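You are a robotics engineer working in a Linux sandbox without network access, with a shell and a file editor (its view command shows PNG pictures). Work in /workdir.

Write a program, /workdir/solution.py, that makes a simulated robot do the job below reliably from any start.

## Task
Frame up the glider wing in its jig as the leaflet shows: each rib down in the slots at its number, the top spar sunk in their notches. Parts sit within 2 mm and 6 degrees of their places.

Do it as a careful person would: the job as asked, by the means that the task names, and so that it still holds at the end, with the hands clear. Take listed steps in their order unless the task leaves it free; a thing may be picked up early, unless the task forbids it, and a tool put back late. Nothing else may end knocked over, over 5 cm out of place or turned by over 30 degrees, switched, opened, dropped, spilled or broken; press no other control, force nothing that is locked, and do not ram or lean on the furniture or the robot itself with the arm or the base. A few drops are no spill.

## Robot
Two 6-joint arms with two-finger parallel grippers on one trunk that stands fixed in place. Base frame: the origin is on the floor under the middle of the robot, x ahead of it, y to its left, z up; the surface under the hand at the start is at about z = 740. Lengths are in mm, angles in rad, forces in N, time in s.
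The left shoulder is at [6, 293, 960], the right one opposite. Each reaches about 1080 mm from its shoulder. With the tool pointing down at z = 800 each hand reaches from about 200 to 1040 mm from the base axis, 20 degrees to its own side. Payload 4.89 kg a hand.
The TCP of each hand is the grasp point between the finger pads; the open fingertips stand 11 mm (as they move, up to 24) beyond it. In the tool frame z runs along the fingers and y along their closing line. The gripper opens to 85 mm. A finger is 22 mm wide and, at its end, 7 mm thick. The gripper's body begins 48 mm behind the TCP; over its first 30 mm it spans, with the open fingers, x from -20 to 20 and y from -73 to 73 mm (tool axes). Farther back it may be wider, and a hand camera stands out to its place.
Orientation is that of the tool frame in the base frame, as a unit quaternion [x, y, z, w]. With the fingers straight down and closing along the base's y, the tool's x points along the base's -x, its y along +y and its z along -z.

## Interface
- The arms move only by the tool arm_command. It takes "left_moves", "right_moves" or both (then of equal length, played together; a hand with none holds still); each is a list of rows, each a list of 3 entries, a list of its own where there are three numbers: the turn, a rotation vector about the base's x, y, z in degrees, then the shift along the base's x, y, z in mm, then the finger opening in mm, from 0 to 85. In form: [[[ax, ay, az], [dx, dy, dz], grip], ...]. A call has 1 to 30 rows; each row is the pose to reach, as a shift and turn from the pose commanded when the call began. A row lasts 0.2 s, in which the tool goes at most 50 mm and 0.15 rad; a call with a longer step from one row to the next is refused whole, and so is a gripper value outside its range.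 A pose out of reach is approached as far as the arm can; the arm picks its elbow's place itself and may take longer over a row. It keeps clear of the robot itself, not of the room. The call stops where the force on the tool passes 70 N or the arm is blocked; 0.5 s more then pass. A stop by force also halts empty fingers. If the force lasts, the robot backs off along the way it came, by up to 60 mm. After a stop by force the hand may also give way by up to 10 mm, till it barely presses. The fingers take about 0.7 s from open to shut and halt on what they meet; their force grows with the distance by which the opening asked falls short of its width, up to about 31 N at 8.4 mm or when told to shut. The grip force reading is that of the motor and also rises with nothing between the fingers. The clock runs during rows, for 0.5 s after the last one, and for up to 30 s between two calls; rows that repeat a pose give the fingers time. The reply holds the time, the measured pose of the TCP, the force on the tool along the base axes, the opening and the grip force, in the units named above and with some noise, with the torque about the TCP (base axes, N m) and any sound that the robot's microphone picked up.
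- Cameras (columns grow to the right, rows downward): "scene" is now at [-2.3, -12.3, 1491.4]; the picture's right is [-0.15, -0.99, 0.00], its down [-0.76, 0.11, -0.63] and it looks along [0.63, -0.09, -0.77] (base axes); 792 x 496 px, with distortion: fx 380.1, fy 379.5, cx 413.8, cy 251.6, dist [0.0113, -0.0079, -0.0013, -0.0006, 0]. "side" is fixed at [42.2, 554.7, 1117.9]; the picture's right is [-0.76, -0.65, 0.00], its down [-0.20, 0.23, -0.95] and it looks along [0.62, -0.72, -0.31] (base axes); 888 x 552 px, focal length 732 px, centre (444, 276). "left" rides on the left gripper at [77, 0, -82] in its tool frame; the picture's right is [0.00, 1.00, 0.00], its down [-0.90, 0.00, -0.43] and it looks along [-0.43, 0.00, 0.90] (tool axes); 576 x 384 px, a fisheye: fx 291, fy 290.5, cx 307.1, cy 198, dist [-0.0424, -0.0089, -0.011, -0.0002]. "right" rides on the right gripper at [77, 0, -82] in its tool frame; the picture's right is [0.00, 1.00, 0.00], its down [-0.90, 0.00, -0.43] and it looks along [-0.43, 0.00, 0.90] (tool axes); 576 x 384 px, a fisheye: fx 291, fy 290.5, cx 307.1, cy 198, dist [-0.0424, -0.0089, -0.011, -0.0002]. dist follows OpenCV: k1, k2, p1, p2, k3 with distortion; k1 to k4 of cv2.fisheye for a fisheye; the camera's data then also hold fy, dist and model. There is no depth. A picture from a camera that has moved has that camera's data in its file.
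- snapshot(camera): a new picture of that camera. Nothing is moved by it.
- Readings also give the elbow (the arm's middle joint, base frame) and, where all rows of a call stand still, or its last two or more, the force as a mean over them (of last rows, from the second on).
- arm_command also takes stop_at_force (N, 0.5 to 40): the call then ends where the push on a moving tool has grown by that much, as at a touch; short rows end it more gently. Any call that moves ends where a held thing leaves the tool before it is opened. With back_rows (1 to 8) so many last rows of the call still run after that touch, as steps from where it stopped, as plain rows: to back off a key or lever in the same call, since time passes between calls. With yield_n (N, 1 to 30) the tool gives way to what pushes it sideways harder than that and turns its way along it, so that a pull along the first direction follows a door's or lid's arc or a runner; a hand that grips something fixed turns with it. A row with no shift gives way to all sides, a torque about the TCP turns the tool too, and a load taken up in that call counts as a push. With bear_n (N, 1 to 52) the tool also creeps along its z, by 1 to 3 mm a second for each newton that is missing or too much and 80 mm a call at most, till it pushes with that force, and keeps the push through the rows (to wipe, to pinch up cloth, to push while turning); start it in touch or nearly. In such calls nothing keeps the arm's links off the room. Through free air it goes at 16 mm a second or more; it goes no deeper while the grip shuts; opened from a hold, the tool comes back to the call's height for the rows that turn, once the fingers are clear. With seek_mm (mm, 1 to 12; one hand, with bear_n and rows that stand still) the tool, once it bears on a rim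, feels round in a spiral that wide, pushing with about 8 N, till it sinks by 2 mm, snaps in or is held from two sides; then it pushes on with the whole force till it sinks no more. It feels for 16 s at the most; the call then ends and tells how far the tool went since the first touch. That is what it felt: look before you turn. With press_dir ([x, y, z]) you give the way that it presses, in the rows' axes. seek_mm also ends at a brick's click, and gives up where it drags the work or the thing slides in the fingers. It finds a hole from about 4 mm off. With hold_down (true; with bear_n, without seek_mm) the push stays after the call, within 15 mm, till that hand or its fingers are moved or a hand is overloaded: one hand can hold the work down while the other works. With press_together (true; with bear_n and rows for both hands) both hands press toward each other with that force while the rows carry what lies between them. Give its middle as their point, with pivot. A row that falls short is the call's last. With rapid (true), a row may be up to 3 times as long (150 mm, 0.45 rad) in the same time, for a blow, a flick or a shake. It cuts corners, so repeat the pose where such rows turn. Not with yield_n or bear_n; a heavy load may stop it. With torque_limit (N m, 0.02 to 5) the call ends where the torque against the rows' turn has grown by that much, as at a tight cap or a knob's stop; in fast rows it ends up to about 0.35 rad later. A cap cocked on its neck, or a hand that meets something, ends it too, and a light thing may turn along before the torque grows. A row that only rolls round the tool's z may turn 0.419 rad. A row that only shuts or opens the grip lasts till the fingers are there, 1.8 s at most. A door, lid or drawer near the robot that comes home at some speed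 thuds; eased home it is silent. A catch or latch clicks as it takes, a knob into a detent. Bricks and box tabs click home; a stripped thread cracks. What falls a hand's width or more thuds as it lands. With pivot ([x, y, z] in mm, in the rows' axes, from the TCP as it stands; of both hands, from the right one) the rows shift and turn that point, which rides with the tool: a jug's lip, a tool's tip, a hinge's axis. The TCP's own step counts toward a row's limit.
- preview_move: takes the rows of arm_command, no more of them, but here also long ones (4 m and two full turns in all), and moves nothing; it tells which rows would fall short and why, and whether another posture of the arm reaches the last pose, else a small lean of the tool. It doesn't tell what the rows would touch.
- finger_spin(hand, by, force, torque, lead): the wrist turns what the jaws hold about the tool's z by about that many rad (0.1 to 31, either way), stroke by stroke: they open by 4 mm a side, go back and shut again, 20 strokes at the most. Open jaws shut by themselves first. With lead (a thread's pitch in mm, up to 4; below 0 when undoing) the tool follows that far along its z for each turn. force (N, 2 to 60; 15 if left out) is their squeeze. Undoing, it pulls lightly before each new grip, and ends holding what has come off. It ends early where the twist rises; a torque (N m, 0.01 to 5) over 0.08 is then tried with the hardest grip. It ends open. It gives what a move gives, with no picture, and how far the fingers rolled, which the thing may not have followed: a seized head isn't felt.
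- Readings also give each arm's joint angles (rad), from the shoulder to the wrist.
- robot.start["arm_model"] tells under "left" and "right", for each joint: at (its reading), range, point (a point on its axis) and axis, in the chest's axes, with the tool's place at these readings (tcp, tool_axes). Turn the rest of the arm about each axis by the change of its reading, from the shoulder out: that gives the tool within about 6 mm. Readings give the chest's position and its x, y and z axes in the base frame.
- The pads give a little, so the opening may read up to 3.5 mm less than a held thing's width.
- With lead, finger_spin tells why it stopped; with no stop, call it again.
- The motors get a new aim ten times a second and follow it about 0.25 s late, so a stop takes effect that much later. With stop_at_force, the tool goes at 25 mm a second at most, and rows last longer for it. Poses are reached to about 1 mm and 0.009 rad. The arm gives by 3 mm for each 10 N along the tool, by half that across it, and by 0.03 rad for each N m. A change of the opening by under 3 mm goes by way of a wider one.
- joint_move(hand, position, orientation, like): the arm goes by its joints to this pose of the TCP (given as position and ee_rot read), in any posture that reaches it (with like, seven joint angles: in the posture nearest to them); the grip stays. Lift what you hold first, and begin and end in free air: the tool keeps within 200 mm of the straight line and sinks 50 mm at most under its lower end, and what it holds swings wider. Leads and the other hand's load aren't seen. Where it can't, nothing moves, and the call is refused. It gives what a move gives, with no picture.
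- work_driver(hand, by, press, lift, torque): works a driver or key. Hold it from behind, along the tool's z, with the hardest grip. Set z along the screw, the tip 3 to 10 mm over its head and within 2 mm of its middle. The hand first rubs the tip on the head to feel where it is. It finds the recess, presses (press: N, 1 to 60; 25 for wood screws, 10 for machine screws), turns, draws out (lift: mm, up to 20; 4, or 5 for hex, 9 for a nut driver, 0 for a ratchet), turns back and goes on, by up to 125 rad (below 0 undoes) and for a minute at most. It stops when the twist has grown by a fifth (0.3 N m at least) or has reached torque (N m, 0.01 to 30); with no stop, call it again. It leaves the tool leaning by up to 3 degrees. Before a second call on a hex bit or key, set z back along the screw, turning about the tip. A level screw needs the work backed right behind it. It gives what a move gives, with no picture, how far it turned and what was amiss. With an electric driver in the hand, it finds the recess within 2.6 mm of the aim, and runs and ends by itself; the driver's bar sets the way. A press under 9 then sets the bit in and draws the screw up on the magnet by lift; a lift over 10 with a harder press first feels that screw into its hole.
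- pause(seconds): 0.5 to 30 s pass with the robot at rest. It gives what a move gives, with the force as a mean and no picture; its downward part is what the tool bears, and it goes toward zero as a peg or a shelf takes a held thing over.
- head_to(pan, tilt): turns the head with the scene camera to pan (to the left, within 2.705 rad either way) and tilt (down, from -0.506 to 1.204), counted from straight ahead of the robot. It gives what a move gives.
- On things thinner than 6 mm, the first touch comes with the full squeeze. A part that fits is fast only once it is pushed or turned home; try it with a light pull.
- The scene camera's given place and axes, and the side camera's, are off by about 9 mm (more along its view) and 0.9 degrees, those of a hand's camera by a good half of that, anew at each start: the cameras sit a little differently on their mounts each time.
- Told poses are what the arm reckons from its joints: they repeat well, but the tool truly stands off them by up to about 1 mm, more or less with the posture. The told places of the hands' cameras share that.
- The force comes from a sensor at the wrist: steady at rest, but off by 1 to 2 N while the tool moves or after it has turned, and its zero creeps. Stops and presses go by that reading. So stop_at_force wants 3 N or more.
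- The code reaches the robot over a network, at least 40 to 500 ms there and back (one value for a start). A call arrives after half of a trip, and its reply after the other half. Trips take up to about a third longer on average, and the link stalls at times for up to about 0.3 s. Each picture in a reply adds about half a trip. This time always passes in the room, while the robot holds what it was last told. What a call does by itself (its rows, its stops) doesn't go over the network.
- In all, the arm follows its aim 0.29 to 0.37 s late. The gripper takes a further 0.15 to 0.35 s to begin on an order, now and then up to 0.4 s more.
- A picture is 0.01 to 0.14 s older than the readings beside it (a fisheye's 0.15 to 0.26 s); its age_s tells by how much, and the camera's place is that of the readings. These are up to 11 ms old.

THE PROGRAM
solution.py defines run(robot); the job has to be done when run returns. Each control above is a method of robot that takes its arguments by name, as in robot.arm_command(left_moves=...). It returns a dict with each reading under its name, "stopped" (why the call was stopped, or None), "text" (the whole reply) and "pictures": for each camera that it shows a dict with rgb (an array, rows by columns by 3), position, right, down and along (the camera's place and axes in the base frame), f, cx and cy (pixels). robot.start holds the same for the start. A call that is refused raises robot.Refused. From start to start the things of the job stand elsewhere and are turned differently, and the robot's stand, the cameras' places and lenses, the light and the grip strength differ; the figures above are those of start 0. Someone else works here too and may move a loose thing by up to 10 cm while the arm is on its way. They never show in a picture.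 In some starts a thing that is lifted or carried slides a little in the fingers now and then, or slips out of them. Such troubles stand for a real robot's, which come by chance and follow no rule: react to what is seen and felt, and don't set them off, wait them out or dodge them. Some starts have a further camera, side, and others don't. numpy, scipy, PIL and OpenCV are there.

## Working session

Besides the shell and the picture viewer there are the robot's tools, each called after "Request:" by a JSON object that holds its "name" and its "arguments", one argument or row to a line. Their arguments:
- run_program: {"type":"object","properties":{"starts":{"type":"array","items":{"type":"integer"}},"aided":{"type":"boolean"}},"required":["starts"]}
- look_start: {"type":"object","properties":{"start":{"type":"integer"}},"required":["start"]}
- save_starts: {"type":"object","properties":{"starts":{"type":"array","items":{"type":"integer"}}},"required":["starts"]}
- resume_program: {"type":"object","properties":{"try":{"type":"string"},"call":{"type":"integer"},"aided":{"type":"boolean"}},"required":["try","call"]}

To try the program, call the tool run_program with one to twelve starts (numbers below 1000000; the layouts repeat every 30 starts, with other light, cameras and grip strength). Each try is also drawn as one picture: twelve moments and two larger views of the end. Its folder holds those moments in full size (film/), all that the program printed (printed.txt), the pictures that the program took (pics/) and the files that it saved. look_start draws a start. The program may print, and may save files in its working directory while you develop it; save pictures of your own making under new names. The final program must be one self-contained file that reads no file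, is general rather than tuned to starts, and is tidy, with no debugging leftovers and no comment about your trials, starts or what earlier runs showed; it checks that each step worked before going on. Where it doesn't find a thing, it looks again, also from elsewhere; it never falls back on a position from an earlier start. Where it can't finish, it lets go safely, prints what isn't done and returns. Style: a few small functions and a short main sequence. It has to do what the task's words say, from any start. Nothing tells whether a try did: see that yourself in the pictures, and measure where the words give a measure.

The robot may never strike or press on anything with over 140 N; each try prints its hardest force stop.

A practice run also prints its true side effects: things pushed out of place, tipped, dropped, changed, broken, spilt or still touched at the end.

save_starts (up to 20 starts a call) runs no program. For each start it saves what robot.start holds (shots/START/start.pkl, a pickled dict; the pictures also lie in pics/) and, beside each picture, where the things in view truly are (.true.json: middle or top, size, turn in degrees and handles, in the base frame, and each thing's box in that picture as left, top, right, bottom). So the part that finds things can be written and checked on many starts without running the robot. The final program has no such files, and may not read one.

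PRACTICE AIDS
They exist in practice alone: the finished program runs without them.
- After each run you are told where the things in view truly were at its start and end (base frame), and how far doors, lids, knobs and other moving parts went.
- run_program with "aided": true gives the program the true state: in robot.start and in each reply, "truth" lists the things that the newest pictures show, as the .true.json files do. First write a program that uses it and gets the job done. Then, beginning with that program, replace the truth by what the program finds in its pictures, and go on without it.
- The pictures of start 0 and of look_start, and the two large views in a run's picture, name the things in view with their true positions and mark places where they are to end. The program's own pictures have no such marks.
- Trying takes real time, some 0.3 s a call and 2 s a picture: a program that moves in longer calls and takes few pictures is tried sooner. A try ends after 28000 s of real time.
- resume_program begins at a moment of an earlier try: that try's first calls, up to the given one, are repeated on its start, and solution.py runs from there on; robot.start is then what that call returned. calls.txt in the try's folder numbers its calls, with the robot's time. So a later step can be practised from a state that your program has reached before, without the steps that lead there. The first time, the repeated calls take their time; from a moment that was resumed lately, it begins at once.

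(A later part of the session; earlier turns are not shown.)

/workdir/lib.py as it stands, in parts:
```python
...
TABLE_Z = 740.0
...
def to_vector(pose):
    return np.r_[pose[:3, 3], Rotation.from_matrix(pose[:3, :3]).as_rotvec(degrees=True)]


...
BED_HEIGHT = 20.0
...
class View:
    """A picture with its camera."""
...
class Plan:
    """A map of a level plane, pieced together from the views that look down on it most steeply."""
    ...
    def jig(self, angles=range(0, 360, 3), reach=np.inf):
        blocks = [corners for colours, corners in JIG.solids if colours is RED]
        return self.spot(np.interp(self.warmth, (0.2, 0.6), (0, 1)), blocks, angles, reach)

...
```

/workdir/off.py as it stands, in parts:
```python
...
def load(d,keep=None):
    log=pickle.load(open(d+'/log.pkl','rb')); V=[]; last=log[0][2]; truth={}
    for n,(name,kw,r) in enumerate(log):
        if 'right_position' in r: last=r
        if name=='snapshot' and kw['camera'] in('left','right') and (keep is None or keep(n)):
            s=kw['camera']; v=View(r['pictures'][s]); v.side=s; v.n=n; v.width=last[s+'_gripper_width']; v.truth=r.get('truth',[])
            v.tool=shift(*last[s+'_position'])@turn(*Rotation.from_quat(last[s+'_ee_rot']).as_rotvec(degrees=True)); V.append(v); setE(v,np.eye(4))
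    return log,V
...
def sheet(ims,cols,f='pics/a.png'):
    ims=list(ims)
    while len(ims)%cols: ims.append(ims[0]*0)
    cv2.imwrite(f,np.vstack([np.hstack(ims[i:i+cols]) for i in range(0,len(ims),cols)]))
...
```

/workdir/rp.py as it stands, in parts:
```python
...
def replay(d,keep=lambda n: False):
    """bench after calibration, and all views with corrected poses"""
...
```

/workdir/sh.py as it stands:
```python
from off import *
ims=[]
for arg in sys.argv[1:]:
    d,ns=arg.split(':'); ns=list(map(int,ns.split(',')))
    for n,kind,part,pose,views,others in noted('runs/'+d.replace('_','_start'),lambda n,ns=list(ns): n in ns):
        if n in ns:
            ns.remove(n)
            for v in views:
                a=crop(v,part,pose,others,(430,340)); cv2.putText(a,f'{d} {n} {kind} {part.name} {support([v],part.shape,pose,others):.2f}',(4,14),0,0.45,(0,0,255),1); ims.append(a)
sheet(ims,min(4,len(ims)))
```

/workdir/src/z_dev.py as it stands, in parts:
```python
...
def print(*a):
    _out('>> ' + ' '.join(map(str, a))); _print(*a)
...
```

```bash
cd /workdir && grep -v -e ' stand ' -e ' fixtures ' -e ' target ' -e ' force ' runs/014_start66/notes.txt | cut -c1-200 | sed -n '20,75p'
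```

```text
45 confirm leading edge 0.64 @[626.5 109.5 761.5] h-0 r0 err[0.5 0.5 2.5] y0 t0
47 pick right 0.75 grip [0.0 0.0 21.9 0.0 -0.0 0.0] 13.10 25 @[626.5 109.9 761.5] h-0 r0 err[0.5 0.9 2.5] y0 t0
50 width 12.80 [0.0 -0.2 -0.2 0.2 0.3 -0.2]
53 DROP leading edge [579.9 -22.7 840.5]
>> leading edge: it slipped out of the fingers
66 guess 0.50 @[549.5 -43.2 762.6] h129 r152 err[-0.5 -0.2 1.6] y-51 t131
66 guess 0.29 @[555.4 -38.2 766.1] h125 r0 err[5.4 4.8 5.1] y-51 t131
66 guess 0.25 @[708.8 -105.5 763.5] h-91 r-0 err[158.8 -62.5 2.5] y-51 t131
66 guess 0.22 @[578.5 -451.4 749.0] h0 r-90 err[28.5 -408.4 -12.0] y-51 t131
66 guess 0.18 @[710.6 86.8 759.1] h90 r153 err[160.6 129.8 -1.9] y-51 t131
66 guess 0.07 @[541.2 -61.3 758.6] h120 r-90 err[-8.8 -18.3 -2.4] y-51 t131
66 guess 0.06 @[498.2 25.7 760.3] h128 r-90 err[-51.8 68.7 -0.7] y-51 t131
66 guess -0.06 @[539.2 -83.0 759.2] h91 r-0 err[-10.8 -40.0 -1.8] y-51 t131
70 confirm leading edge 0.46 @[550.8 -42.4 762.3] h129 r140 err[0.8 0.6 1.3] y-51 t131
82 guess 0.43 @[535.7 -85.1 766.1] h-90 r-90 err[-14.3 -42.1 5.1] y-51 t131
82 guess 0.33 @[655.4 -451.5 749.1] h0 r-90 err[105.4 -408.5 -11.9] y-51 t131
82 guess 0.28 @[709.3 92.6 761.6] h89 r-0 err[159.3 135.6 0.6] y-51 t131
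82 guess 0.22 @[614.8 53.6 758.9] h179 r153 err[64.8 96.6 -2.1] y-51 t131
87 confirm leading edge 0.29 @[534.1 -92.0 769.2] h-90 r-90 err[-15.9 -49.0 8.2] y-51 t131
91 confirm leading edge 0.23 @[645.9 -449.7 751.1] h-0 r0 err[95.9 -406.7 -9.9] y-51 t131
95 confirm leading edge 0.22 @[709.5 69.3 761.2] h89 r-90 err[159.5 112.3 0.2] y-51 t131
98 pick left 0.40 grip [-50.0 10.0 -4.7 -0.0 176.1 37.4] 13.10 25 @[550.1 -43.0 761.9] h129 r140 err[0.1 -0.0 0.9] y-51 t131
101 width 16.80 [0.4 -0.3 -3.1 0.2 0.1 0.4]
104 present 156.00 [3.1 2.0 0.5 0.2 0.1 -0.1] [0.2 0.6 0.0 1.3 0.7 0.7 1.8]
  [105] right hand out of reach, approached as far as the arm can: row 11 (row 11: the arm would meet the robot's body; short by 6.0 mm and 0.035 rad)
  [107] right hand out of reach, approached as far as the arm can: row 3 (row 3: the arm would meet the robot's body; short by 20.0 mm and 0.087 rad)
108 offered 0.68 [-3.3 9.4 7.2 43.5 -1.4 0.0] @[513.6 -18.1 1006.0] h-51 r122 err[-1.4 -1.1 2.0] y129 t147
  [109] right hand out of reach, approached as far as the arm can: row 1 (row 1: the arm would meet the robot's body; short by 16.0 mm and 0.105 rad)
110 pick right 0.68 grip [0.0 0.0 21.9 0.0 -0.0 0.0] 13.10 33 @[513.7 -18.0 1005.7] h-51 r122 err[-1.3 -1.0 1.7] y129 t147
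  [111] right hand out of reach, approached as far as the arm can: row 1 (row 1: the arm would meet the robot's body; short by 14.0 mm and 0.087 rad)
  [112] right hand out of reach, approached as far as the arm can: row 1 (row 1: the arm would meet the robot's body; short by 5.0 mm and 0.035 rad)
  [113] right hand out of reach, approached as far as the arm can: row 1 (row 1: the arm would meet the robot's body; short by 5.0 mm and 0.035 rad)
  [114] right hand out of reach, approached as far as the arm can: row 1 (row 1: the arm would meet the robot's body; short by 10.0 mm and 0.052 rad)
  [115] right hand out of reach, approached as far as the arm can: row 3 (row 3: the arm would meet the robot's body; short by 15.0 mm and 0.0 rad)
>> leading edge: the fingers did not get hold of it
  [119] stopped in row 7 (left hand): touch
  [122] left hand out of reach, approached as far as the arm can: row 21 (row 21: the arm would meet the other arm; short by 3.0 mm and 0.017 rad)
126 confirm leading edge 0.50 @[490.1 -16.1 748.3] h-89 r-0 err[-2.9 0.9 4.3] y92 t137
140 guess 0.71 @[495.5 -15.9 750.9] h-88 r-90 err[2.5 1.1 6.9] y92 t137
140 guess 0.70 @[495.6 -15.9 751.0] h-88 r-90 err[2.6 1.1 7.0] y92 t137
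140 guess 0.42 @[491.5 96.1 748.8] h-88 r-90 err[-1.5 113.1 4.8] y92 t137
140 guess 0.36 @[499.6 -116.2 750.7] h92 r-0 err[6.6 -99.2 6.7] y92 t137
140 guess 0.22 @[583.8 -449.1 752.6] h180 r-90 err[90.8 -432.1 8.6] y92 t137
140 guess 0.21 @[488.7 -116.6 750.8] h-97 r-0 err[-4.3 -99.6 6.8] y92 t137
140 guess 0.21 @[540.9 -88.6 760.5] h90 r-90 err[47.9 -71.6 16.5] y92 t137
140 guess 0.19 @[544.4 69.8 754.2] h89 r153 err[51.4 86.8 10.2] y92 t137
145 confirm leading edge 0.51 @[494.7 -16.2 747.5] h91 r0 err[1.7 0.8 3.5] y92 t137
149 confirm leading edge 0.39 @[490.9 82.7 746.1] h-88 r-90 err[-2.1 99.7 2.1] y92 t137
153 confirm leading edge 0.36 @[495.4 -62.3 745.8] h-89 r-90 err[2.4 -45.3 1.8] y92 t137
155 pick right 0.47 grip [-30.0 0.0 24.9 0.0 -0.0 0.0] 13.10 25 @[495.9 -16.1 747.5] h91 r0 err[2.9 0.9 3.5] y92 t137
158 width 18.10 [-0.2 -0.1 -0.1 0.3 0.1 0.5]
>> leading edge: the fingers did not get hold of it
164 confirm leading edge 0.82 @[496.3 -16.1 745.0] h92 r152 err[0.3 0.9 1.0] y92 t153
167 pick left 0.84 grip [-60.0 10.0 -10.2 -156.0 -0.0 0.0] 13.10 25 @[496.7 -16.0 745.1] h92 r152 err[0.7 1.0 1.1] y92 t153
  [169] stopped in row 7 (left hand): touch
170 width 14.10 [0.8 -0.0 -0.9 0.3 -0.3 -0.4]
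```

```bash
cd /workdir && grep -v -e ' stand ' -e ' fixtures ' -e ' target ' -e ' force ' -e ' guess ' runs/014_start66/notes.txt | sed 's/hand out of reach, approached as far as the arm can//' | cut -c1-170 | sed -n '56,85p'; echo ======; grep -v -e ' stand ' -e ' fixtures ' -e ' target ' -e ' force ' -e ' guess ' runs/014_start64/notes.txt | sed 's/hand out of reach, approached as far as the arm can//'| cut -c1-170 | sed -n '20,62p'
```

```text
173 present 156.00 [2.6 1.6 1.2 -0.1 0.1 0.1] [0.2 0.6 0.0 1.3 0.7 0.7 -1.3]
  [174] right : row 11 (row 11: the arm would meet the robot's body; short by 8.0 mm and 0.052 rad)
  [176] right : row 3 (row 3: the arm would meet the robot's body; short by 19.0 mm and 0.087 rad)
177 offered 0.67 [7.9 2.9 13.0 25.7 -0.3 -1.4] @[514.4 -32.1 1003.6] h-50 r104 err[8.4 -1.1 1.6] y-57 t102
  [178] right : row 1 (row 1: the arm would meet the robot's body; short by 17.0 mm and 0.105 rad)
179 pick right 0.62 grip [0.0 0.0 21.9 0.0 -0.0 0.0] 13.10 33 @[514.5 -32.1 1003.5] h-50 r104 err[8.5 -1.1 1.5] y-57 t102
  [180] right : row 1 (row 1: the arm would meet the robot's body; short by 14.0 mm and 0.07 rad)
  [181] right : row 1 (row 1: the arm would meet the robot's body; short by 5.0 mm and 0.017 rad)
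  [182] right : row 1 (row 1: the arm would meet the robot's body; short by 4.0 mm and 0.017 rad)
  [183] right : row 1 (row 1: the arm would meet the robot's body; short by 10.0 mm and 0.052 rad)
  [184] right : row 3 (row 3: the arm would meet the robot's body; short by 14.0 mm and 0.0 rad)
>> leading edge: the fingers did not get hold of it
  [186] right : row 3 (row 3: the arm would meet the robot's body; short by 4.0 mm and 0.017 rad) | the right forearm leant on something, up to 9 N
  [188] stopped in row 7 (left hand): touch
195 confirm leading edge 0.55 @[491.7 -22.4 748.3] h-90 r0 err[-2.3 0.6 4.3] y-90 t137
213 confirm leading edge 0.50 @[492.2 -22.3 747.2] h-90 r0 err[-1.8 0.7 3.2] y-90 t137
217 confirm leading edge 0.23 @[504.2 76.2 770.8] h-91 r-24 err[10.2 99.2 26.8] y-90 t137
221 confirm leading edge 0.24 @[642.4 -449.7 751.5] h-0 r0 err[148.4 -426.7 7.5] y-90 t137
223 pick right 0.47 grip [30.0 0.0 24.9 0.0 -0.0 0.0] 13.10 25 @[491.5 -22.4 748.3] h-90 r0 err[-2.5 0.6 4.3] y-90 t137
226 width 18.50 [0.4 0.8 -0.6 -0.3 0.5 -0.1]
>> leading edge: the fingers did not get hold of it
233 confirm leading edge 0.82 @[490.7 -22.4 744.8] h-91 r153 err[-0.3 0.6 0.8] y-91 t153
236 pick left 0.81 grip [-60.0 10.0 -10.2 -156.0 -0.0 0.0] 13.10 25 @[491.0 -22.3 744.7] h-91 r153 err[0.0 0.7 0.7] y-91 t153
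  [238] stopped in row 7 (left hand): touch
239 width 14.10 [-0.4 -0.4 -0.4 -0.3 0.3 -0.1]
241 present 156.00 [2.2 1.8 1.1 -0.1 -0.0 0.2] [0.1 0.6 0.0 1.3 0.7 0.7 -1.3]
  [242] right : row 11 (row 11: the arm would meet the robot's body; short by 8.0 mm and 0.052 rad)
  [244] right : row 3 (row 3: the arm would meet the robot's body; short by 19.0 mm and 0.087 rad)
245 offered 0.52 [0.3 5.8 8.5 19.3 1.1 0.1] @[513.0 -23.2 1006.1] h-49 r97 err[-1.0 -1.2 2.1] y-50 t96
  [246] right : row 1 (row 1: the arm would meet the robot's body; short by 20.0 mm and 0.105 rad)
======
45 confirm leading edge 0.72 @[626.8 108.6 761.0] h-0 r-0 err[0.8 -0.4 2.0] y0 t0
47 pick right 0.66 grip [0.0 0.0 21.9 0.0 -0.0 0.0] 13.10 25 @[626.8 108.9 761.0] h-0 r-0 err[0.8 -0.1 2.0] y0 t0
50 width 12.90 [0.6 0.3 -0.9 -0.4 0.0 -0.1]
53 DROP leading edge [557.6 -90.3 840.1]
>> leading edge: it slipped out of the fingers
71 confirm leading edge 0.49 @[552.6 -90.2 769.7] h-90 r-12 err[-2.4 -0.2 4.7] y-90 t110
75 confirm leading edge 0.55 @[551.7 -90.4 771.2] h-90 r-24 err[-3.3 -0.4 6.2] y-90 t110
79 confirm leading edge 0.26 @[789.2 -11.0 747.9] h90 r0 err[234.2 79.0 -17.1] y-90 t110
81 pick right 0.44 grip [0.0 0.0 21.9 0.0 -0.0 0.0] 13.10 25 @[551.9 -90.4 771.1] h-90 r-24 err[-3.1 -0.4 6.1] y-90 t110
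84 width 13.90 [0.1 0.5 0.1 0.1 -0.2 0.3]
89 watch 0.41 home [1.3 0.2 28.5 0.3 -0.0 -0.5] slid [0.9 1.0 -0.1 -0.0 -0.1 -0.1]
92 watch 0.41 home [-0.8 0.3 10.0 -0.2 0.1 0.1] slid [-0.0 0.0 0.2 -0.0 -0.0 0.0]
95 watch 0.42 home [0.1 -0.0 9.0 -0.2 0.1 0.1] slid [0.0 0.0 -0.1 -0.0 -0.0 0.0]
98 watch 0.46 home [0.7 -0.0 0.9 0.1 -0.9 0.1] slid [0.1 -0.1 0.9 -0.0 -0.3 -0.0]
101 watch 0.40 home [0.7 0.1 8.2 0.1 -0.5 0.1] slid [-0.1 0.1 -1.0 -0.0 0.3 0.0]
104 watch 0.39 home [-0.3 0.1 9.8 0.3 -0.1 0.0] slid [-0.0 -0.0 0.2 -0.0 0.0 0.0]
107 watch 0.45 home [-0.4 -0.4 -0.2 -0.2 -0.2 -0.5] slid [0.1 -0.0 0.4 -0.0 -0.3 -0.0]
111 seated 0.39 [-0.5 -1.8 1.6 -0.2 0.8 -0.5] [0.4 2.9 3.5] @[555.5 -90.1 770.7] h-91 r-0 err[1.5 -0.1 4.7] y-90 t102
117 confirm leading edge 0.46 @[554.0 -90.1 767.7] h90 r178 err[-0.0 -0.1 1.7] y-90 t102
135 confirm leading edge 0.51 @[552.1 -90.0 772.3] h-90 r-24 err[-1.9 0.0 6.3] y-90 t102
139 confirm leading edge 0.49 @[551.5 -89.7 772.9] h90 r-66 err[-2.5 0.3 6.9] y-90 t102
143 confirm leading edge 0.23 @[559.9 61.1 775.8] h91 r-24 err[5.9 151.1 9.8] y-90 t102
145 pick right 0.39 grip [0.0 0.0 21.9 0.0 -0.0 0.0] 13.10 25 @[552.3 -90.0 772.2] h-90 r-24 err[-1.7 0.0 6.2] y-90 t102
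148 width 13.90 [-0.8 -0.2 -0.5 0.2 -0.4 -0.3]
153 watch 0.40 home [0.4 1.0 27.4 -0.1 0.0 -0.0] slid [0.3 0.9 -1.2 -0.0 0.0 -0.1]
156 watch 0.38 home [-0.2 0.1 9.6 -0.1 0.0 -0.0] slid [-0.0 0.0 0.2 -0.0 0.0 0.1]
159 watch 0.43 home [0.0 0.1 0.4 -0.1 -0.3 -0.0] slid [0.1 -0.0 0.6 -0.0 -0.3 -0.0]
163 seated 0.37 [-1.8 -1.6 3.7 0.0 0.1 0.1] [1.8 1.8 4.0] @[555.7 -88.7 772.7] h-90 r0 err[1.7 1.3 6.7] y-90 t104
169 confirm leading edge 0.52 @[552.2 -90.0 772.8] h-90 r-24 err[-1.8 -0.0 6.8] y-90 t104
187 confirm leading edge 0.18 @[708.8 -76.7 768.0] h90 r-90 err[154.8 13.3 2.0] y-90 t104
191 confirm leading edge 0.25 @[568.3 -91.7 770.0] h90 r0 err[14.3 -1.7 4.0] y-90 t104
195 confirm leading edge 0.24 @[564.9 4.3 778.9] h91 r-90 err[10.9 94.3 12.9] y-90 t104
197 pick right 0.35 grip [0.0 0.0 21.9 0.0 -0.0 0.0] 13.10 25 @[552.7 -90.0 772.6] h-90 r-24 err[-1.3 -0.0 6.6] y-90 t104
200 width 13.90 [0.3 0.2 -0.8 -0.1 -0.3 -0.2]
205 watch 0.43 home [0.6 0.9 26.0 -0.0 0.5 -0.2] slid [0.6 0.9 -2.6 -0.0 0.2 -0.2]
208 watch 0.40 home [0.2 0.1 9.4 -0.2 -0.0 -0.1] slid [0.0 0.0 -0.1 -0.0 -0.0 0.0]
211 watch 0.43 home [0.0 -0.3 0.3 0.3 -0.3 0.3] slid [0.5 -0.0 0.5 -0.0 -0.1 -0.0]
215 seated 0.38 [-0.0 -1.3 0.6 0.2 -1.3 0.3] [0.2 1.9 3.6] @[556.0 -90.3 769.7] h-90 r0 err[2.0 -1.3 3.7] y-90 t103
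221 confirm leading edge 0.46 @[554.7 -89.8 769.3] h-90 r0 err[0.7 -0.8 3.3] y-90 t103
239 confirm leading edge 0.47 @[551.5 -90.4 772.8] h90 r-66 err[-2.5 -1.4 6.8] y-90 t103
243 confirm leading edge 0.41 @[553.9 -89.7 767.0] h-90 r129 err[-0.1 -0.7 1.0] y-90 t103
261 confirm leading edge 0.57 @[551.8 -90.0 771.2] h-90 r-24 err[-2.2 -1.0 5.2] y-90 t103
263 pick right 0.52 grip [0.0 0.0 21.9 0.0 -0.0 0.0] 13.10 25 @[551.9 -90.0 771.2] h-90 r-24 err[-2.1 -1.0 5.2] y-90 t103
```

```bash
cd /workdir && cat > t17.py <<'E'
from off import *
import json
for s in list(range(30))+list(range(1000,1020)):
    st=pickle.load(open(f'shots/{s}/start.pkl','rb')); out=[]
    for cam in ('scene','right','left'):
        v=View(st['pictures'][cam]); pl=Plan([v],(620,-90,740),300,500,6); c=pl.rgb.reshape(-1,3); c=c[c.sum(1)>0]
        m=np.percentile(c,75,axis=0); out.append(f"{cam[0]} {m[1]:3.0f} {np.log(m[0]/m[1]):+.2f} {np.log(m[2]/m[1]):+.2f}")
    score,pose=Plan([View(st['pictures']['scene'])], (650, 0, TABLE_Z + BED_HEIGHT), 450, 750, 3).jig()
    print(s,' | '.join(out),f'jig {score:.2f}',to_vector(pose)[[0,1,5]].round())
E
OMP_NUM_THREADS=1 python3 t17.py
```

```text
0 s 153 +0.10 -0.18 | r 170 +0.12 -0.16 | l 151 +0.12 -0.15 jig 0.41 [578. -96.   0.]
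1 s 182 +0.14 -0.27 | r 224 +0.08 -0.22 | l 164 +0.18 -0.27 jig 0.50 [ 629. -126.    0.]
2 s 150 +0.12 -0.26 | r 177 +0.13 -0.24 | l 170 +0.12 -0.24 jig 0.30 [590. -84.   0.]
3 s 204 +0.13 -0.19 | r 203 +0.12 -0.15 | l 229 +0.10 -0.19 jig 0.43 [ 578. -102.    0.]
4 s 211 +0.07 -0.16 | r 214 +0.09 -0.18 | l 186 +0.08 -0.16 jig 0.46 [587. -84.   0.]
5 s 186 +0.15 -0.21 | r 242 +0.05 -0.18 | l 210 +0.14 -0.22 jig 0.34 [ 581. -132.    0.]
6 s 171 +0.12 -0.14 | r 207 +0.06 -0.11 | l 208 +0.09 -0.12 jig 0.40 [599. -87.   0.]
7 s 167 +0.15 -0.22 | r 193 +0.09 -0.17 | l 173 +0.13 -0.17 jig 0.52 [ 587. -105.    0.]
8 s 149 +0.15 -0.22 | r 188 +0.11 -0.14 | l 189 +0.14 -0.19 jig 0.38 [620. -87.   0.]
9 s 211 +0.10 -0.16 | r 185 +0.06 -0.08 | l 162 +0.12 -0.16 jig 0.51 [593. -99.   0.]
10 s 179 +0.10 -0.20 | r 245 +0.02 -0.14 | l 227 +0.05 -0.16 jig 0.40 [587. -90.   0.]
11 s 180 +0.16 -0.23 | r 201 +0.08 -0.20 | l 187 +0.15 -0.21 jig 0.51 [ 590. -135.    0.]
12 s 173 +0.09 -0.10 | r 214 +0.09 -0.11 | l 169 +0.10 -0.08 jig 0.26 [ 659. -135.    0.]
13 s 182 +0.12 -0.19 | r 210 +0.05 -0.17 | l 225 +0.11 -0.20 jig 0.45 [653. -96.   0.]
14 s 212 +0.17 -0.24 | r 162 +0.09 -0.17 | l 188 +0.12 -0.21 jig 0.50 [596. -93.   0.]
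15 s 156 +0.12 -0.20 | r 189 +0.10 -0.19 | l 175 +0.12 -0.20 jig 0.36 [599. -93.   0.]
16 s 203 +0.19 -0.27 | r 226 +0.11 -0.24 | l 219 +0.08 -0.20 jig 0.51 [593. -90.   0.]
17 s 140 +0.11 -0.23 | r 169 +0.15 -0.24 | l 173 +0.11 -0.22 jig 0.29 [653. -66.   0.]
18 s 168 +0.08 -0.17 | r 185 +0.10 -0.18 | l 178 +0.06 -0.15 jig 0.18 [590. -90.   0.]
19 s 186 +0.13 -0.24 | r 192 +0.15 -0.18 | l 198 +0.10 -0.13 jig 0.37 [599. -93.   0.]
20 s 158 +0.13 -0.23 | r 176 +0.08 -0.20 | l 170 +0.14 -0.21 jig 0.43 [608. -90.   0.]
21 s 192 +0.09 -0.16 | r 235 +0.08 -0.20 | l 224 +0.08 -0.15 jig 0.32 [ 674. -123.    0.]
22 s 212 +0.10 -0.19 | r 215 +0.06 -0.18 | l 218 +0.04 -0.17 jig 0.21 [ 575. -105.    0.]
23 s 147 +0.11 -0.15 | r 203 +0.09 -0.15 | l 182 +0.11 -0.16 jig 0.48 [ 704. -141.    0.]
24 s 138 +0.15 -0.23 | r 159 +0.15 -0.24 | l 180 +0.11 -0.19 jig 0.40 [ 635. -141.    0.]
25 s 199 +0.04 -0.19 | r 209 +0.04 -0.16 | l 198 +0.09 -0.22 jig 0.30 [593. -90.   0.]
26 s 171 +0.18 -0.21 | r 219 +0.08 -0.16 | l 178 +0.07 -0.14 jig 0.56 [593. -90.   0.]
27 s 176 +0.14 -0.22 | r 187 +0.08 -0.15 | l 221 +0.10 -0.17 jig 0.46 [620. -90.   0.]
28 s 160 +0.11 -0.17 | r 207 +0.11 -0.18 | l 196 +0.09 -0.16 jig 0.54 [593. -93.   0.]
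29 s 166 +0.03 -0.15 | r 194 +0.06 -0.16 | l 191 +0.04 -0.13 jig 0.21 [575. -87.   0.]
1000 s 192 +0.13 -0.20 | r 198 +0.11 -0.18 | l 176 +0.12 -0.19 jig 0.49 [608. -99.   0.]
1001 s 160 +0.12 -0.16 | r 205 +0.08 -0.12 | l 173 +0.09 -0.13 jig 0.27 [ 596. -129.    0.]
1002 s 156 +0.10 -0.12 | r 190 +0.10 -0.12 | l 178 +0.07 -0.12 jig 0.30 [ 635. -111.    0.]
1003 s 202 +0.09 -0.21 | r 191 +0.10 -0.20 | l 190 +0.08 -0.15 jig 0.25 [623. -72.   0.]
1004 s 169 +0.15 -0.21 | r 195 +0.09 -0.18 | l 192 +0.09 -0.18 jig 0.51 [593. -87.   0.]
1005 s 157 +0.12 -0.18 | r 220 +0.10 -0.17 | l 200 +0.11 -0.17 jig 0.43 [584. -78.   0.]
1006 s 142 +0.09 -0.17 | r 188 +0.13 -0.17 | l 183 +0.16 -0.20 jig 0.37 [620. -87.   0.]
1007 s 178 +0.14 -0.22 | r 175 +0.11 -0.20 | l 181 +0.14 -0.18 jig 0.43 [662. -81.   0.]
1008 s 144 +0.08 -0.14 | r 213 +0.07 -0.12 | l 153 +0.07 -0.12 jig 0.42 [596. -81.   0.]
1009 s 191 +0.14 -0.24 | r 199 +0.10 -0.25 | l 196 +0.11 -0.20 jig 0.41 [605. -78.   0.]
1010 s 164 +0.09 -0.15 | r 150 +0.07 -0.14 | l 155 +0.07 -0.17 jig 0.41 [584. -78.   0.]
1011 s 183 +0.12 -0.14 | r 196 +0.09 -0.13 | l 228 +0.11 -0.14 jig 0.22 [ 665. -147.    0.]
1012 s 198 +0.10 -0.11 | r 219 +0.08 -0.14 | l 208 +0.09 -0.14 jig 0.24 [581. -99.   0.]
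1013 s 158 +0.12 -0.17 | r 159 +0.10 -0.21 | l 146 +0.13 -0.18 jig 0.52 [ 692. -135.    0.]
1014 s 218 +0.05 -0.18 | r 248 +0.02 -0.20 | l 220 +0.10 -0.20 jig 0.39 [ 653. -123.    0.]
1015 s 184 +0.09 -0.16 | r 246 +0.03 -0.20 | l 195 +0.06 -0.15 jig 0.36 [584. -81.   0.]
1016 s 185 +0.10 -0.14 | r 201 +0.07 -0.14 | l 196 +0.11 -0.14 jig 0.29 [ 584. -102.    0.]
1017 s 184 +0.16 -0.24 | r 187 +0.13 -0.25 | l 201 +0.18 -0.25 jig 0.48 [608. -96.   0.]
1018 s 144 +0.12 -0.16 | r 165 +0.08 -0.13 | l 167 +0.08 -0.12 jig 0.48 [ 596. -102.    0.]
1019 s 188 +0.13 -0.16 | r 200 +0.10 -0.17 | l 207 +0.12 -0.16 jig 0.31 [593. -99.   0.]
```

```bash
cd /workdir && cat > t18.py <<'E'
from off import *
log=pickle.load(open('runs/014_start69/log.pkl','rb'))
for n,(name,kw,r) in enumerate(log):
    for cam,p in r.get('pictures',{}).items():
        if n<16 or n%10==0:
            c=np.asarray(p['rgb']).reshape(-1,3); m=np.percentile(c,85,axis=0); print(n,cam,m,np.log(m[0]/m[1]).round(2))
E
OMP_NUM_THREADS=1 python3 t18.py; python3 sh.py 014_64:71,75 014_66:126,195
```

```text
0 scene [181. 166. 144.] 0.09
0 right [159. 197. 205.] -0.21
0 left [229. 211. 175.] 0.08
0 side [205. 184. 155.] 0.11
2 scene [185. 168. 146.] 0.1
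4 right [170. 208. 208.] -0.2
6 right [159. 195. 205.] -0.2
8 right [173. 213. 220.] -0.21
10 right [133. 168. 176.] -0.23
12 right [177. 226. 243.] -0.24
15 left [215. 204. 177.] 0.05
30 right [186. 236. 250.] -0.24
50 right [186. 227. 238.] -0.2
60 right [165. 210. 224.] -0.24
```

View /workdir/pics/a.png

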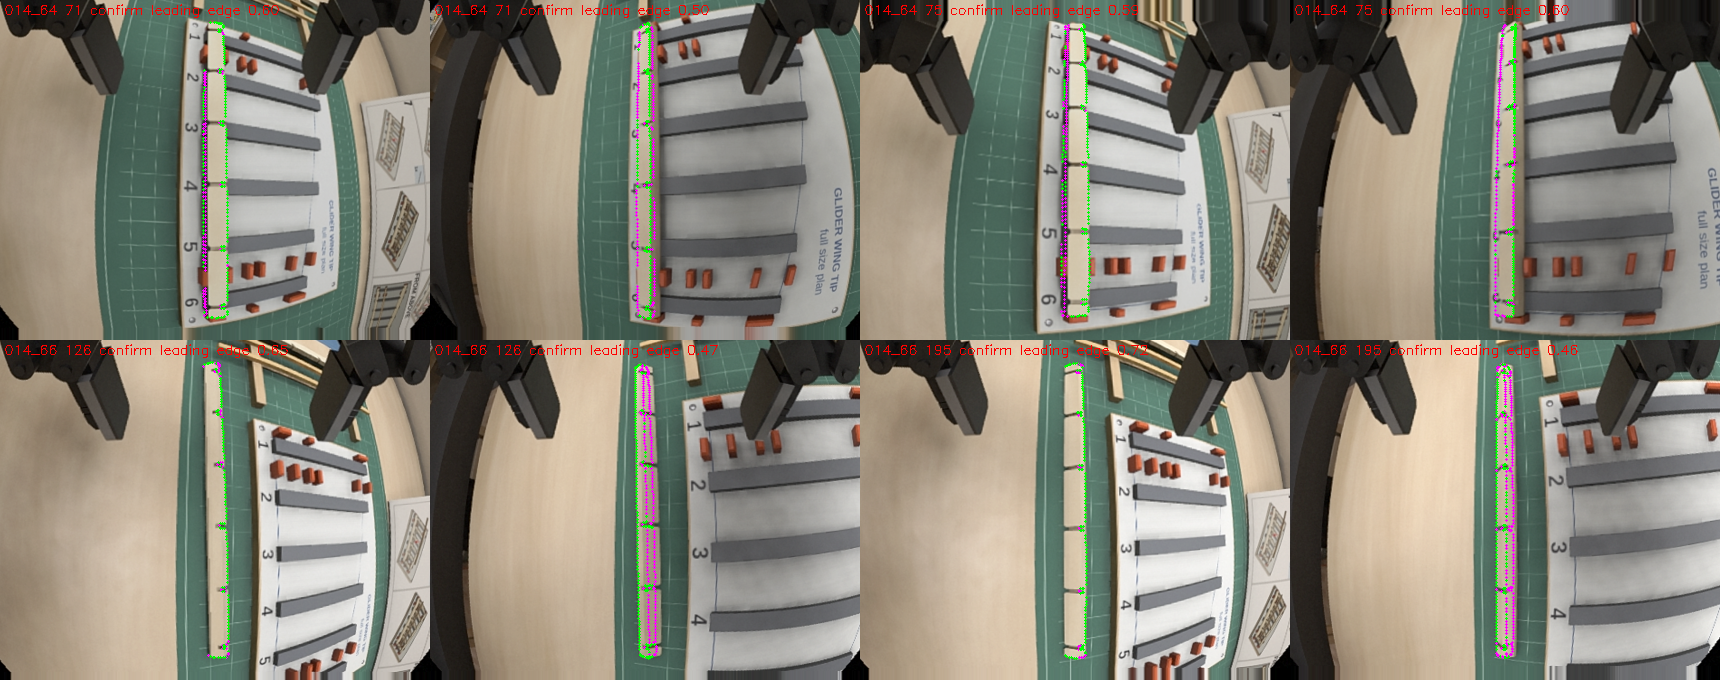

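```bash
cd /workdir && cat > nn.sh <<'E'
# notes of a run from a pattern on
d=runs/$(echo $1 | sed 's/_/_start/')
grep -v -e ' stand ' -e ' fixtures ' -e ' target ' -e ' force ' -e ' watch ' $d/notes.txt | awk -v a=$2 -v b=$3 '{n=$1+0; if(n>0)c=n} c>=a && c<=b' | awk '!($2=="guess" && $3<0.28)' | sed 's/hand out of reach, approached as far as the arm can//' | cut -c1-165
E
grep -n -e DROP -e '>>' runs/014_start74/notes.txt runs/014_start70/notes.txt runs/014_start61/notes.txt runs/014_start89/notes.txt runs/014_start63/notes.txt | cut -c10- | sed 's/notes.txt//'
```

```text
start74/:63:153 DROP rib 2 [618.1 -13.2 821.9]
start74/:64:>> rib 2: it slipped out of the fingers
start74/:96:220 DROP rib 3 [697.9 -326.5 840.0]
start74/:97:>> rib 3: it slipped out of the fingers
start74/:135:>> rib 3: it is not to be seen
start74/:136:>> Not done: the rib 3 could not be fitted.
start74/:137:>> cpu 170 calls 301 pics 125
start70/:37:81 DROP bottom spar [594.0 -90.9 840.3]
start70/:38:>> bottom spar: it slipped out of the fingers
start70/:94:218 DROP rib 3 [613.9 -64.6 821.6]
start70/:95:>> rib 3: it slipped out of the fingers
start70/:113:249 DROP rib 4 [583.4 -312.9 840.4]
start70/:114:>> rib 4: it slipped out of the fingers
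start70/:155:>> rib 4: the fingers did not get hold of it
start70/:194:>> rib 4: neither hand can grip it where it lies
start70/:213:>> rib 4: it has been moved
start70/:241:>> rib 4: neither hand can grip it where it lies
start70/:244:>> rib 4: neither hand can grip it where it lies
start70/:263:>> rib 4: it has been moved
start70/:264:>> Not done: the rib 4 could not be fitted.
start70/:265:>> cpu 367 calls 545 pics 240
start61/:40:90 DROP bottom spar [644.3 -140.4 840.2]
start61/:41:>> bottom spar: it slipped out of the fingers
start61/:98:>> rib 2: it slipped out of the fingers
start61/:114:250 DROP rib 2 [590.0 -304.7 839.9]
start61/:115:>> rib 2: it slipped out of the fingers
start61/:161:>> rib 4: it slipped out of the fingers
start61/:163:>> rib 4: the left arm was stopped on its way
start61/:189:411 DROP rib 5 [655.0 -215.1 821.3]
start61/:190:>> rib 5: it slipped out of the fingers
start61/:217:465 DROP rib 6 [657.3 -356.4 839.6]
start61/:218:>> rib 6: it slipped out of the fingers
start61/:237:>> rib 6: it has been moved
start61/:283:>> cpu 267 calls 613 pics 263
start89/:75:189 DROP rib 3 [674.3 -256.5 840.6]
start89/:76:>> rib 3: it slipped out of the fingers
start89/:93:>> rib 3: the fingers did not get hold of it
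start89/:120:288 DROP rib 4 [608.1 -114.6 821.8]
start89/:121:>> rib 4: it slipped out of the fingers
start89/:137:>> rib 4: neither hand can grip it where it lies
start89/:158:358 DROP rib 5 [615.4 -196.3 839.8]
start89/:159:>> rib 5: it slipped out of the fingers
start89/:178:>> rib 5: the fingers did not get hold of it
start89/:209:479 DROP top spar [621.1 21.5 840.0]
start89/:210:>> top spar: it slipped out of the fingers
start89/:231:>> cpu 222 calls 519 pics 209
start63/:40:90 DROP bottom spar [606.9 8.2 839.8]
start63/:41:>> bottom spar: it slipped out of the fingers
start63/:75:168 DROP rib 1 [628.9 -93.2 840.1]
start63/:76:>> rib 1: it slipped out of the fingers
start63/:121:270 DROP rib 4 [593.0 -232.7 840.2]
start63/:122:>> rib 4: it slipped out of the fingers
start63/:158:352 DROP rib 5 [603.7 -164.4 821.6]
start63/:159:>> rib 5: it slipped out of the fingers
start63/:192:>> cpu 182 calls 425 pics 174
```

```bash
cd /workdir && sh nn.sh 014_74 220 301; echo; sh nn.sh 014_70 249 400; echo; sed -n '92,100p;156,166p' runs/014_start61/notes.txt | cut -c1-200
```

```text
220 DROP rib 3 [697.9 -326.5 840.0]
>> rib 3: it slipped out of the fingers
234 guess 0.57 @[578.3 -353.5 756.8] h90 r0 err[-119.7 -25.5 -3.2] y-7 t0
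234 guess 0.52 @[562.7 -131.6 769.6] h-90 r-8 err[-135.3 196.4 9.6] y-7 t0
234 guess 0.50 @[692.7 -365.4 761.5] h-97 r2 err[-5.3 -37.4 1.5] y-7 t0
234 guess 0.48 @[613.4 -15.7 772.1] h1 r-19 err[-84.6 312.3 12.1] y-7 t0
234 guess 0.45 @[707.4 168.6 763.8] h90 r-9 err[9.4 496.6 3.8] y-7 t0
234 guess 0.42 @[805.7 -187.3 757.0] h-87 r7 err[107.7 140.7 -3.0] y-7 t0
234 guess 0.39 @[712.6 -183.9 752.3] h-90 r74 err[14.6 144.1 -7.7] y-7 t0
234 guess 0.34 @[601.7 -228.7 752.1] h180 r88 err[-96.3 99.3 -7.9] y-7 t0
234 guess 0.29 @[687.2 -332.1 752.7] h78 r-92 err[-10.8 -4.1 -7.3] y-7 t0
239 confirm rib 3 0.34 @[578.0 -355.4 755.6] h91 r2 err[-120.0 -27.4 -4.4] y-7 t0
243 confirm rib 3 0.28 @[561.8 -130.4 762.5] h90 r1 err[-136.2 197.6 2.5] y-7 t0
247 confirm rib 3 0.23 @[691.4 -367.5 760.7] h85 r-47 err[-6.6 -39.5 0.7] y-7 t0
260 guess 0.55 @[577.8 -346.0 756.0] h90 r0 err[-120.2 -18.0 -4.0] y-7 t0
260 guess 0.50 @[666.4 53.0 752.1] h-180 r-86 err[-31.6 381.0 -7.9] y-7 t0
260 guess 0.48 @[804.4 -198.3 755.2] h90 r44 err[106.4 129.7 -4.8] y-7 t0
260 guess 0.36 @[646.2 156.5 751.1] h-0 r42 err[-51.8 484.5 -8.9] y-7 t0
260 guess 0.35 @[633.1 154.1 744.8] h180 r-78 err[-64.9 482.1 -15.2] y-7 t0
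265 confirm rib 3 0.38 @[577.5 -341.9 753.8] h91 r-0 err[-120.5 -13.9 -6.2] y-7 t0
269 confirm rib 3 0.07 @[686.9 50.6 760.1] h2 r-40 err[-11.1 378.6 0.1] y-7 t0
273 confirm rib 3 0.46 @[806.1 -184.7 755.7] h-91 r11 err[108.1 143.3 -4.3] y-7 t0
286 guess 0.46 @[578.3 -353.8 756.7] h90 r0 err[-119.7 -25.8 -3.3] y-7 t0
286 guess 0.44 @[712.2 -153.5 751.4] h90 r-84 err[14.2 174.5 -8.6] y-7 t0
286 guess 0.40 @[794.8 -209.3 750.6] h90 r12 err[96.8 118.7 -9.4] y-7 t0
286 guess 0.39 @[705.5 170.9 765.9] h-90 r-3 err[7.5 498.9 5.9] y-7 t0
286 guess 0.28 @[605.4 -228.7 752.3] h0 r-87 err[-92.6 99.3 -7.7] y-7 t0
291 confirm rib 3 0.38 @[578.0 -355.2 755.6] h91 r3 err[-120.0 -27.2 -4.4] y-7 t0
295 confirm rib 3 0.22 @[711.4 -153.5 751.5] h90 r-87 err[13.4 174.5 -8.5] y-7 t0
299 confirm rib 3 0.34 @[795.1 -209.1 750.4] h90 r16 err[97.1 118.9 -9.6] y-7 t0
>> rib 3: it is not to be seen
>> Not done: the rib 3 could not be fitted.
>> cpu 170 calls 301 pics 125

249 DROP rib 4 [583.4 -312.9 840.4]
>> rib 4: it slipped out of the fingers
263 guess 0.64 @[824.4 -183.8 763.0] h94 r-22 err[239.4 126.2 3.0] y-17 t0
263 guess 0.57 @[673.6 -348.6 756.7] h90 r0 err[88.6 -38.6 -3.3] y-17 t0
263 guess 0.54 @[566.1 -64.2 791.9] h89 r4 err[-18.9 245.8 31.9] y-17 t0
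263 guess 0.42 @[564.5 -136.6 776.2] h90 r6 err[-20.5 173.4 16.2] y-17 t0
263 guess 0.40 @[603.1 -17.8 772.5] h2 r-95 err[18.1 292.2 12.5] y-17 t0
263 guess 0.37 @[710.5 -144.0 758.4] h90 r-73 err[125.5 166.0 -1.6] y-17 t0
263 guess 0.33 @[648.5 155.1 759.5] h-2 r30 err[63.5 465.1 -0.5] y-17 t0
263 guess 0.31 @[607.0 -231.4 752.4] h-180 r85 err[22.0 78.6 -7.6] y-17 t0
  [267] right : row 9 (row 9: the arm is stretched; short by 9.0 mm and 0.087 rad)
268 confirm rib 4 0.43 @[826.7 -182.1 761.3] h-89 r7 err[241.7 127.9 1.3] y-17 t0
272 confirm rib 4 0.41 @[674.1 -348.3 755.0] h90 r-1 err[89.1 -38.3 -5.0] y-17 t0
276 confirm rib 4 0.31 @[566.5 -52.1 794.8] h83 r20 err[-18.5 257.9 34.8] y-17 t0
289 guess 0.63 @[817.5 -212.4 747.4] h-85 r48 err[232.5 97.6 -12.6] y-17 t0
289 guess 0.59 @[673.6 -348.5 756.4] h90 r0 err[88.6 -38.5 -3.6] y-17 t0
289 guess 0.43 @[710.1 -190.2 756.6] h-90 r77 err[125.1 119.8 -3.4] y-17 t0
289 guess 0.42 @[671.6 50.6 752.3] h-180 r-89 err[86.6 360.6 -7.7] y-17 t0
289 guess 0.35 @[605.0 -231.6 752.8] h-0 r-85 err[20.0 78.4 -7.2] y-17 t0
294 confirm rib 4 0.35 @[816.5 -181.6 749.7] h-88 r25 err[231.5 128.4 -10.3] y-17 t0
298 confirm rib 4 0.47 @[674.0 -348.2 755.1] h90 r1 err[89.0 -38.2 -4.9] y-17 t0
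302 confirm rib 4 0.39 @[712.3 -184.7 763.4] h-89 r-11 err[127.3 125.3 3.4] y-17 t0
315 guess 0.74 @[721.0 -167.1 763.5] h90 r-17 err[136.0 142.9 3.5] y-17 t0
315 guess 0.45 @[673.4 -353.1 756.9] h-90 r0 err[88.4 -43.1 -3.1] y-17 t0
315 guess 0.41 @[648.5 52.8 768.6] h3 r4 err[63.5 362.8 8.6] y-17 t0
315 guess 0.39 @[606.7 -231.4 752.5] h0 r-86 err[21.7 78.6 -7.5] y-17 t0
315 guess 0.38 @[544.8 183.0 760.1] h-91 r-52 err[-40.2 493.0 0.1] y-17 t0
320 confirm rib 4 0.34 @[717.0 -163.6 762.0] h90 r-23 err[132.0 146.4 2.0] y-17 t0
324 confirm rib 4 0.17 @[673.9 -356.3 752.4] h-91 r3 err[88.9 -46.3 -7.6] y-17 t0
328 confirm rib 4 0.26 @[642.7 48.4 765.7] h0 r-40 err[57.7 358.4 5.7] y-17 t0
330 pick right 0.27 grip [15.1 0.0 32.8 0.0 -0.0 0.0] 3.00 15 @[710.9 -184.7 763.6] h-90 r-11 err[125.9 125.3 3.6] y-17 t0
333 width 0.00 [0.2 -0.0 -1.1 -0.1 -0.3 -0.2]
>> rib 4: the fingers did not get hold of it
340 confirm rib 4 0.40 @[711.9 -184.5 763.9] h-89 r-15 err[126.9 125.5 3.9] y-17 t0
353 guess 0.62 @[673.5 -348.6 756.7] h90 r0 err[88.5 -38.6 -3.3] y-17 t0
353 guess 0.60 @[828.2 -182.7 753.3] h-87 r39 err[243.2 127.3 -6.7] y-17 t0
353 guess 0.46 @[564.0 -138.2 770.2] h-90 r-6 err[-21.0 171.8 10.2] y-17 t0
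353 guess 0.43 @[564.6 -149.8 775.7] h90 r6 err[-20.4 160.2 15.7] y-17 t0
353 guess 0.42 @[711.8 -191.3 752.8] h90 r-89 err[126.8 118.7 -7.2] y-17 t0
353 guess 0.37 @[640.7 152.4 742.0] h-180 r-92 err[55.7 462.4 -18.0] y-17 t0
353 guess 0.31 @[586.6 -231.0 763.6] h7 r-4 err[1.6 79.0 3.6] y-17 t0
353 guess 0.29 @[642.2 50.3 769.1] h7 r-4 err[57.2 360.3 9.1] y-17 t0
353 guess 0.29 @[615.9 -18.2 773.7] h3 r-96 err[30.9 291.8 13.7] y-17 t0
358 confirm rib 4 0.51 @[674.0 -348.1 755.4] h90 r-0 err[89.0 -38.1 -4.6] y-17 t0
362 confirm rib 4 0.48 @[827.9 -181.3 756.6] h94 r-11 err[242.9 128.7 -3.4] y-17 t0
366 confirm rib 4 0.33 @[565.3 -136.2 768.2] h-92 r-1 err[-19.7 173.8 8.2] y-17 t0
379 guess 0.54 @[673.4 -348.4 755.7] h90 r0 err[88.4 -38.4 -4.3] y-17 t0
379 guess 0.51 @[819.8 -184.4 747.1] h-94 r68 err[234.8 125.6 -12.9] y-17 t0
379 guess 0.40 @[609.4 -233.2 752.8] h-180 r-88 err[24.4 76.8 -7.2] y-17 t0
379 guess 0.38 @[671.9 50.6 751.8] h180 r-88 err[86.9 360.6 -8.2] y-17 t0
379 guess 0.38 @[712.0 -190.7 754.1] h-90 r78 err[127.0 119.3 -5.9] y-17 t0
384 confirm rib 4 0.50 @[673.7 -348.0 755.8] h90 r1 err[88.7 -38.0 -4.2] y-17 t0
388 confirm rib 4 0.24 @[827.0 -152.9 748.6] h-101 r112 err[242.0 157.1 -11.4] y-17 t0
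392 confirm rib 4 0.33 @[602.8 -231.4 752.7] h0 r-85 err[17.8 78.6 -7.3] y-17 t0

212 seated 0.64 [-0.4 0.0 0.5 0.3 -0.0 0.2] [0.4 0.4 0.6] @[672.8 -14.8 772.7] h0 r0 err[-0.2 0.2 1.7] y-90 t0
216 confirm rib 2 0.73 @[597.1 -402.5 755.9] h90 r-0 err[1.1 -0.5 0.9] y0 t0
218 pick right 0.63 grip [24.1 0.0 32.8 0.0 -0.0 0.0] 3.00 15 @[596.9 -402.5 755.9] h90 r-0 err[0.9 -0.5 0.9] y0 t0
221 width 2.80 [-0.4 -0.2 -0.2 0.4 -0.0 -0.5]
222 target [0.4 0.3 0.0 0.0 0.0 -0.3]
  [224] stopped in row 9 (right hand): the held thing left the tool; the commanded pose is now the measured one
>> rib 2: it slipped out of the fingers
237 stand 0.84 0.33 0.14 0.84
237 stand 0.92 0.27 0.43 0.92
344 watch 0.54 home [-0.6 0.5 0.0 -0.1 -0.2 -0.5] slid [-0.6 -0.1 -0.2 -0.0 -0.2 -0.0]
348 seated 0.66 [-0.5 0.6 0.2 0.1 -0.3 -0.5] [0.5 0.9 0.5] @[663.7 -114.5 772.4] h-1 r0 err[-0.3 0.5 1.4] y-90 t0
352 confirm rib 4 0.74 @[628.7 -402.2 756.5] h90 r-0 err[0.7 -0.2 1.5] y0 t0
354 pick right 0.58 grip [15.1 0.0 32.8 0.0 -0.0 0.0] 3.00 15 @[628.3 -402.2 756.5] h90 r-0 err[0.3 -0.2 1.5] y0 t0
357 width 2.80 [-0.3 -0.3 -0.5 0.0 -0.3 -0.1]
>> rib 4: it slipped out of the fingers
  [359] stopped in row 1 (right hand): the held thing left the tool; the commanded pose is now the measured one
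>> rib 4: the left arm was stopped on its way
373 stand 0.91 0.32 0.22 0.90
373 stand 0.91 0.26 0.41 0.89
373 fixtures 0.55 [32.6 -262.3 -9.2 0.0] [32.1 244.9 -7.8 0.1] [163.0 -92.0 -20.0 -4.0]
```

```bash
cd /workdir && cat > t19.py <<'E'
from rp import *
ims=[]
for arg in sys.argv[1:]:
    d,n=arg.split(':'); n=int(n)
    b,V,log=replay(d,lambda k: n-14<k<=n)
    now=[v for v in V if v.n>n-14][-6:]
    for k in (0,1):
        ims+=[np.uint8(b.first_views[k].rgb[...,::-1]),np.uint8(now[k].rgb[...,::-1])]
sheet([i[40:330,100:520] for i in ims],4)
E
OMP_NUM_THREADS=1 python3 t19.py 014_74:234 014_70:263
```

```text
(no output)
```

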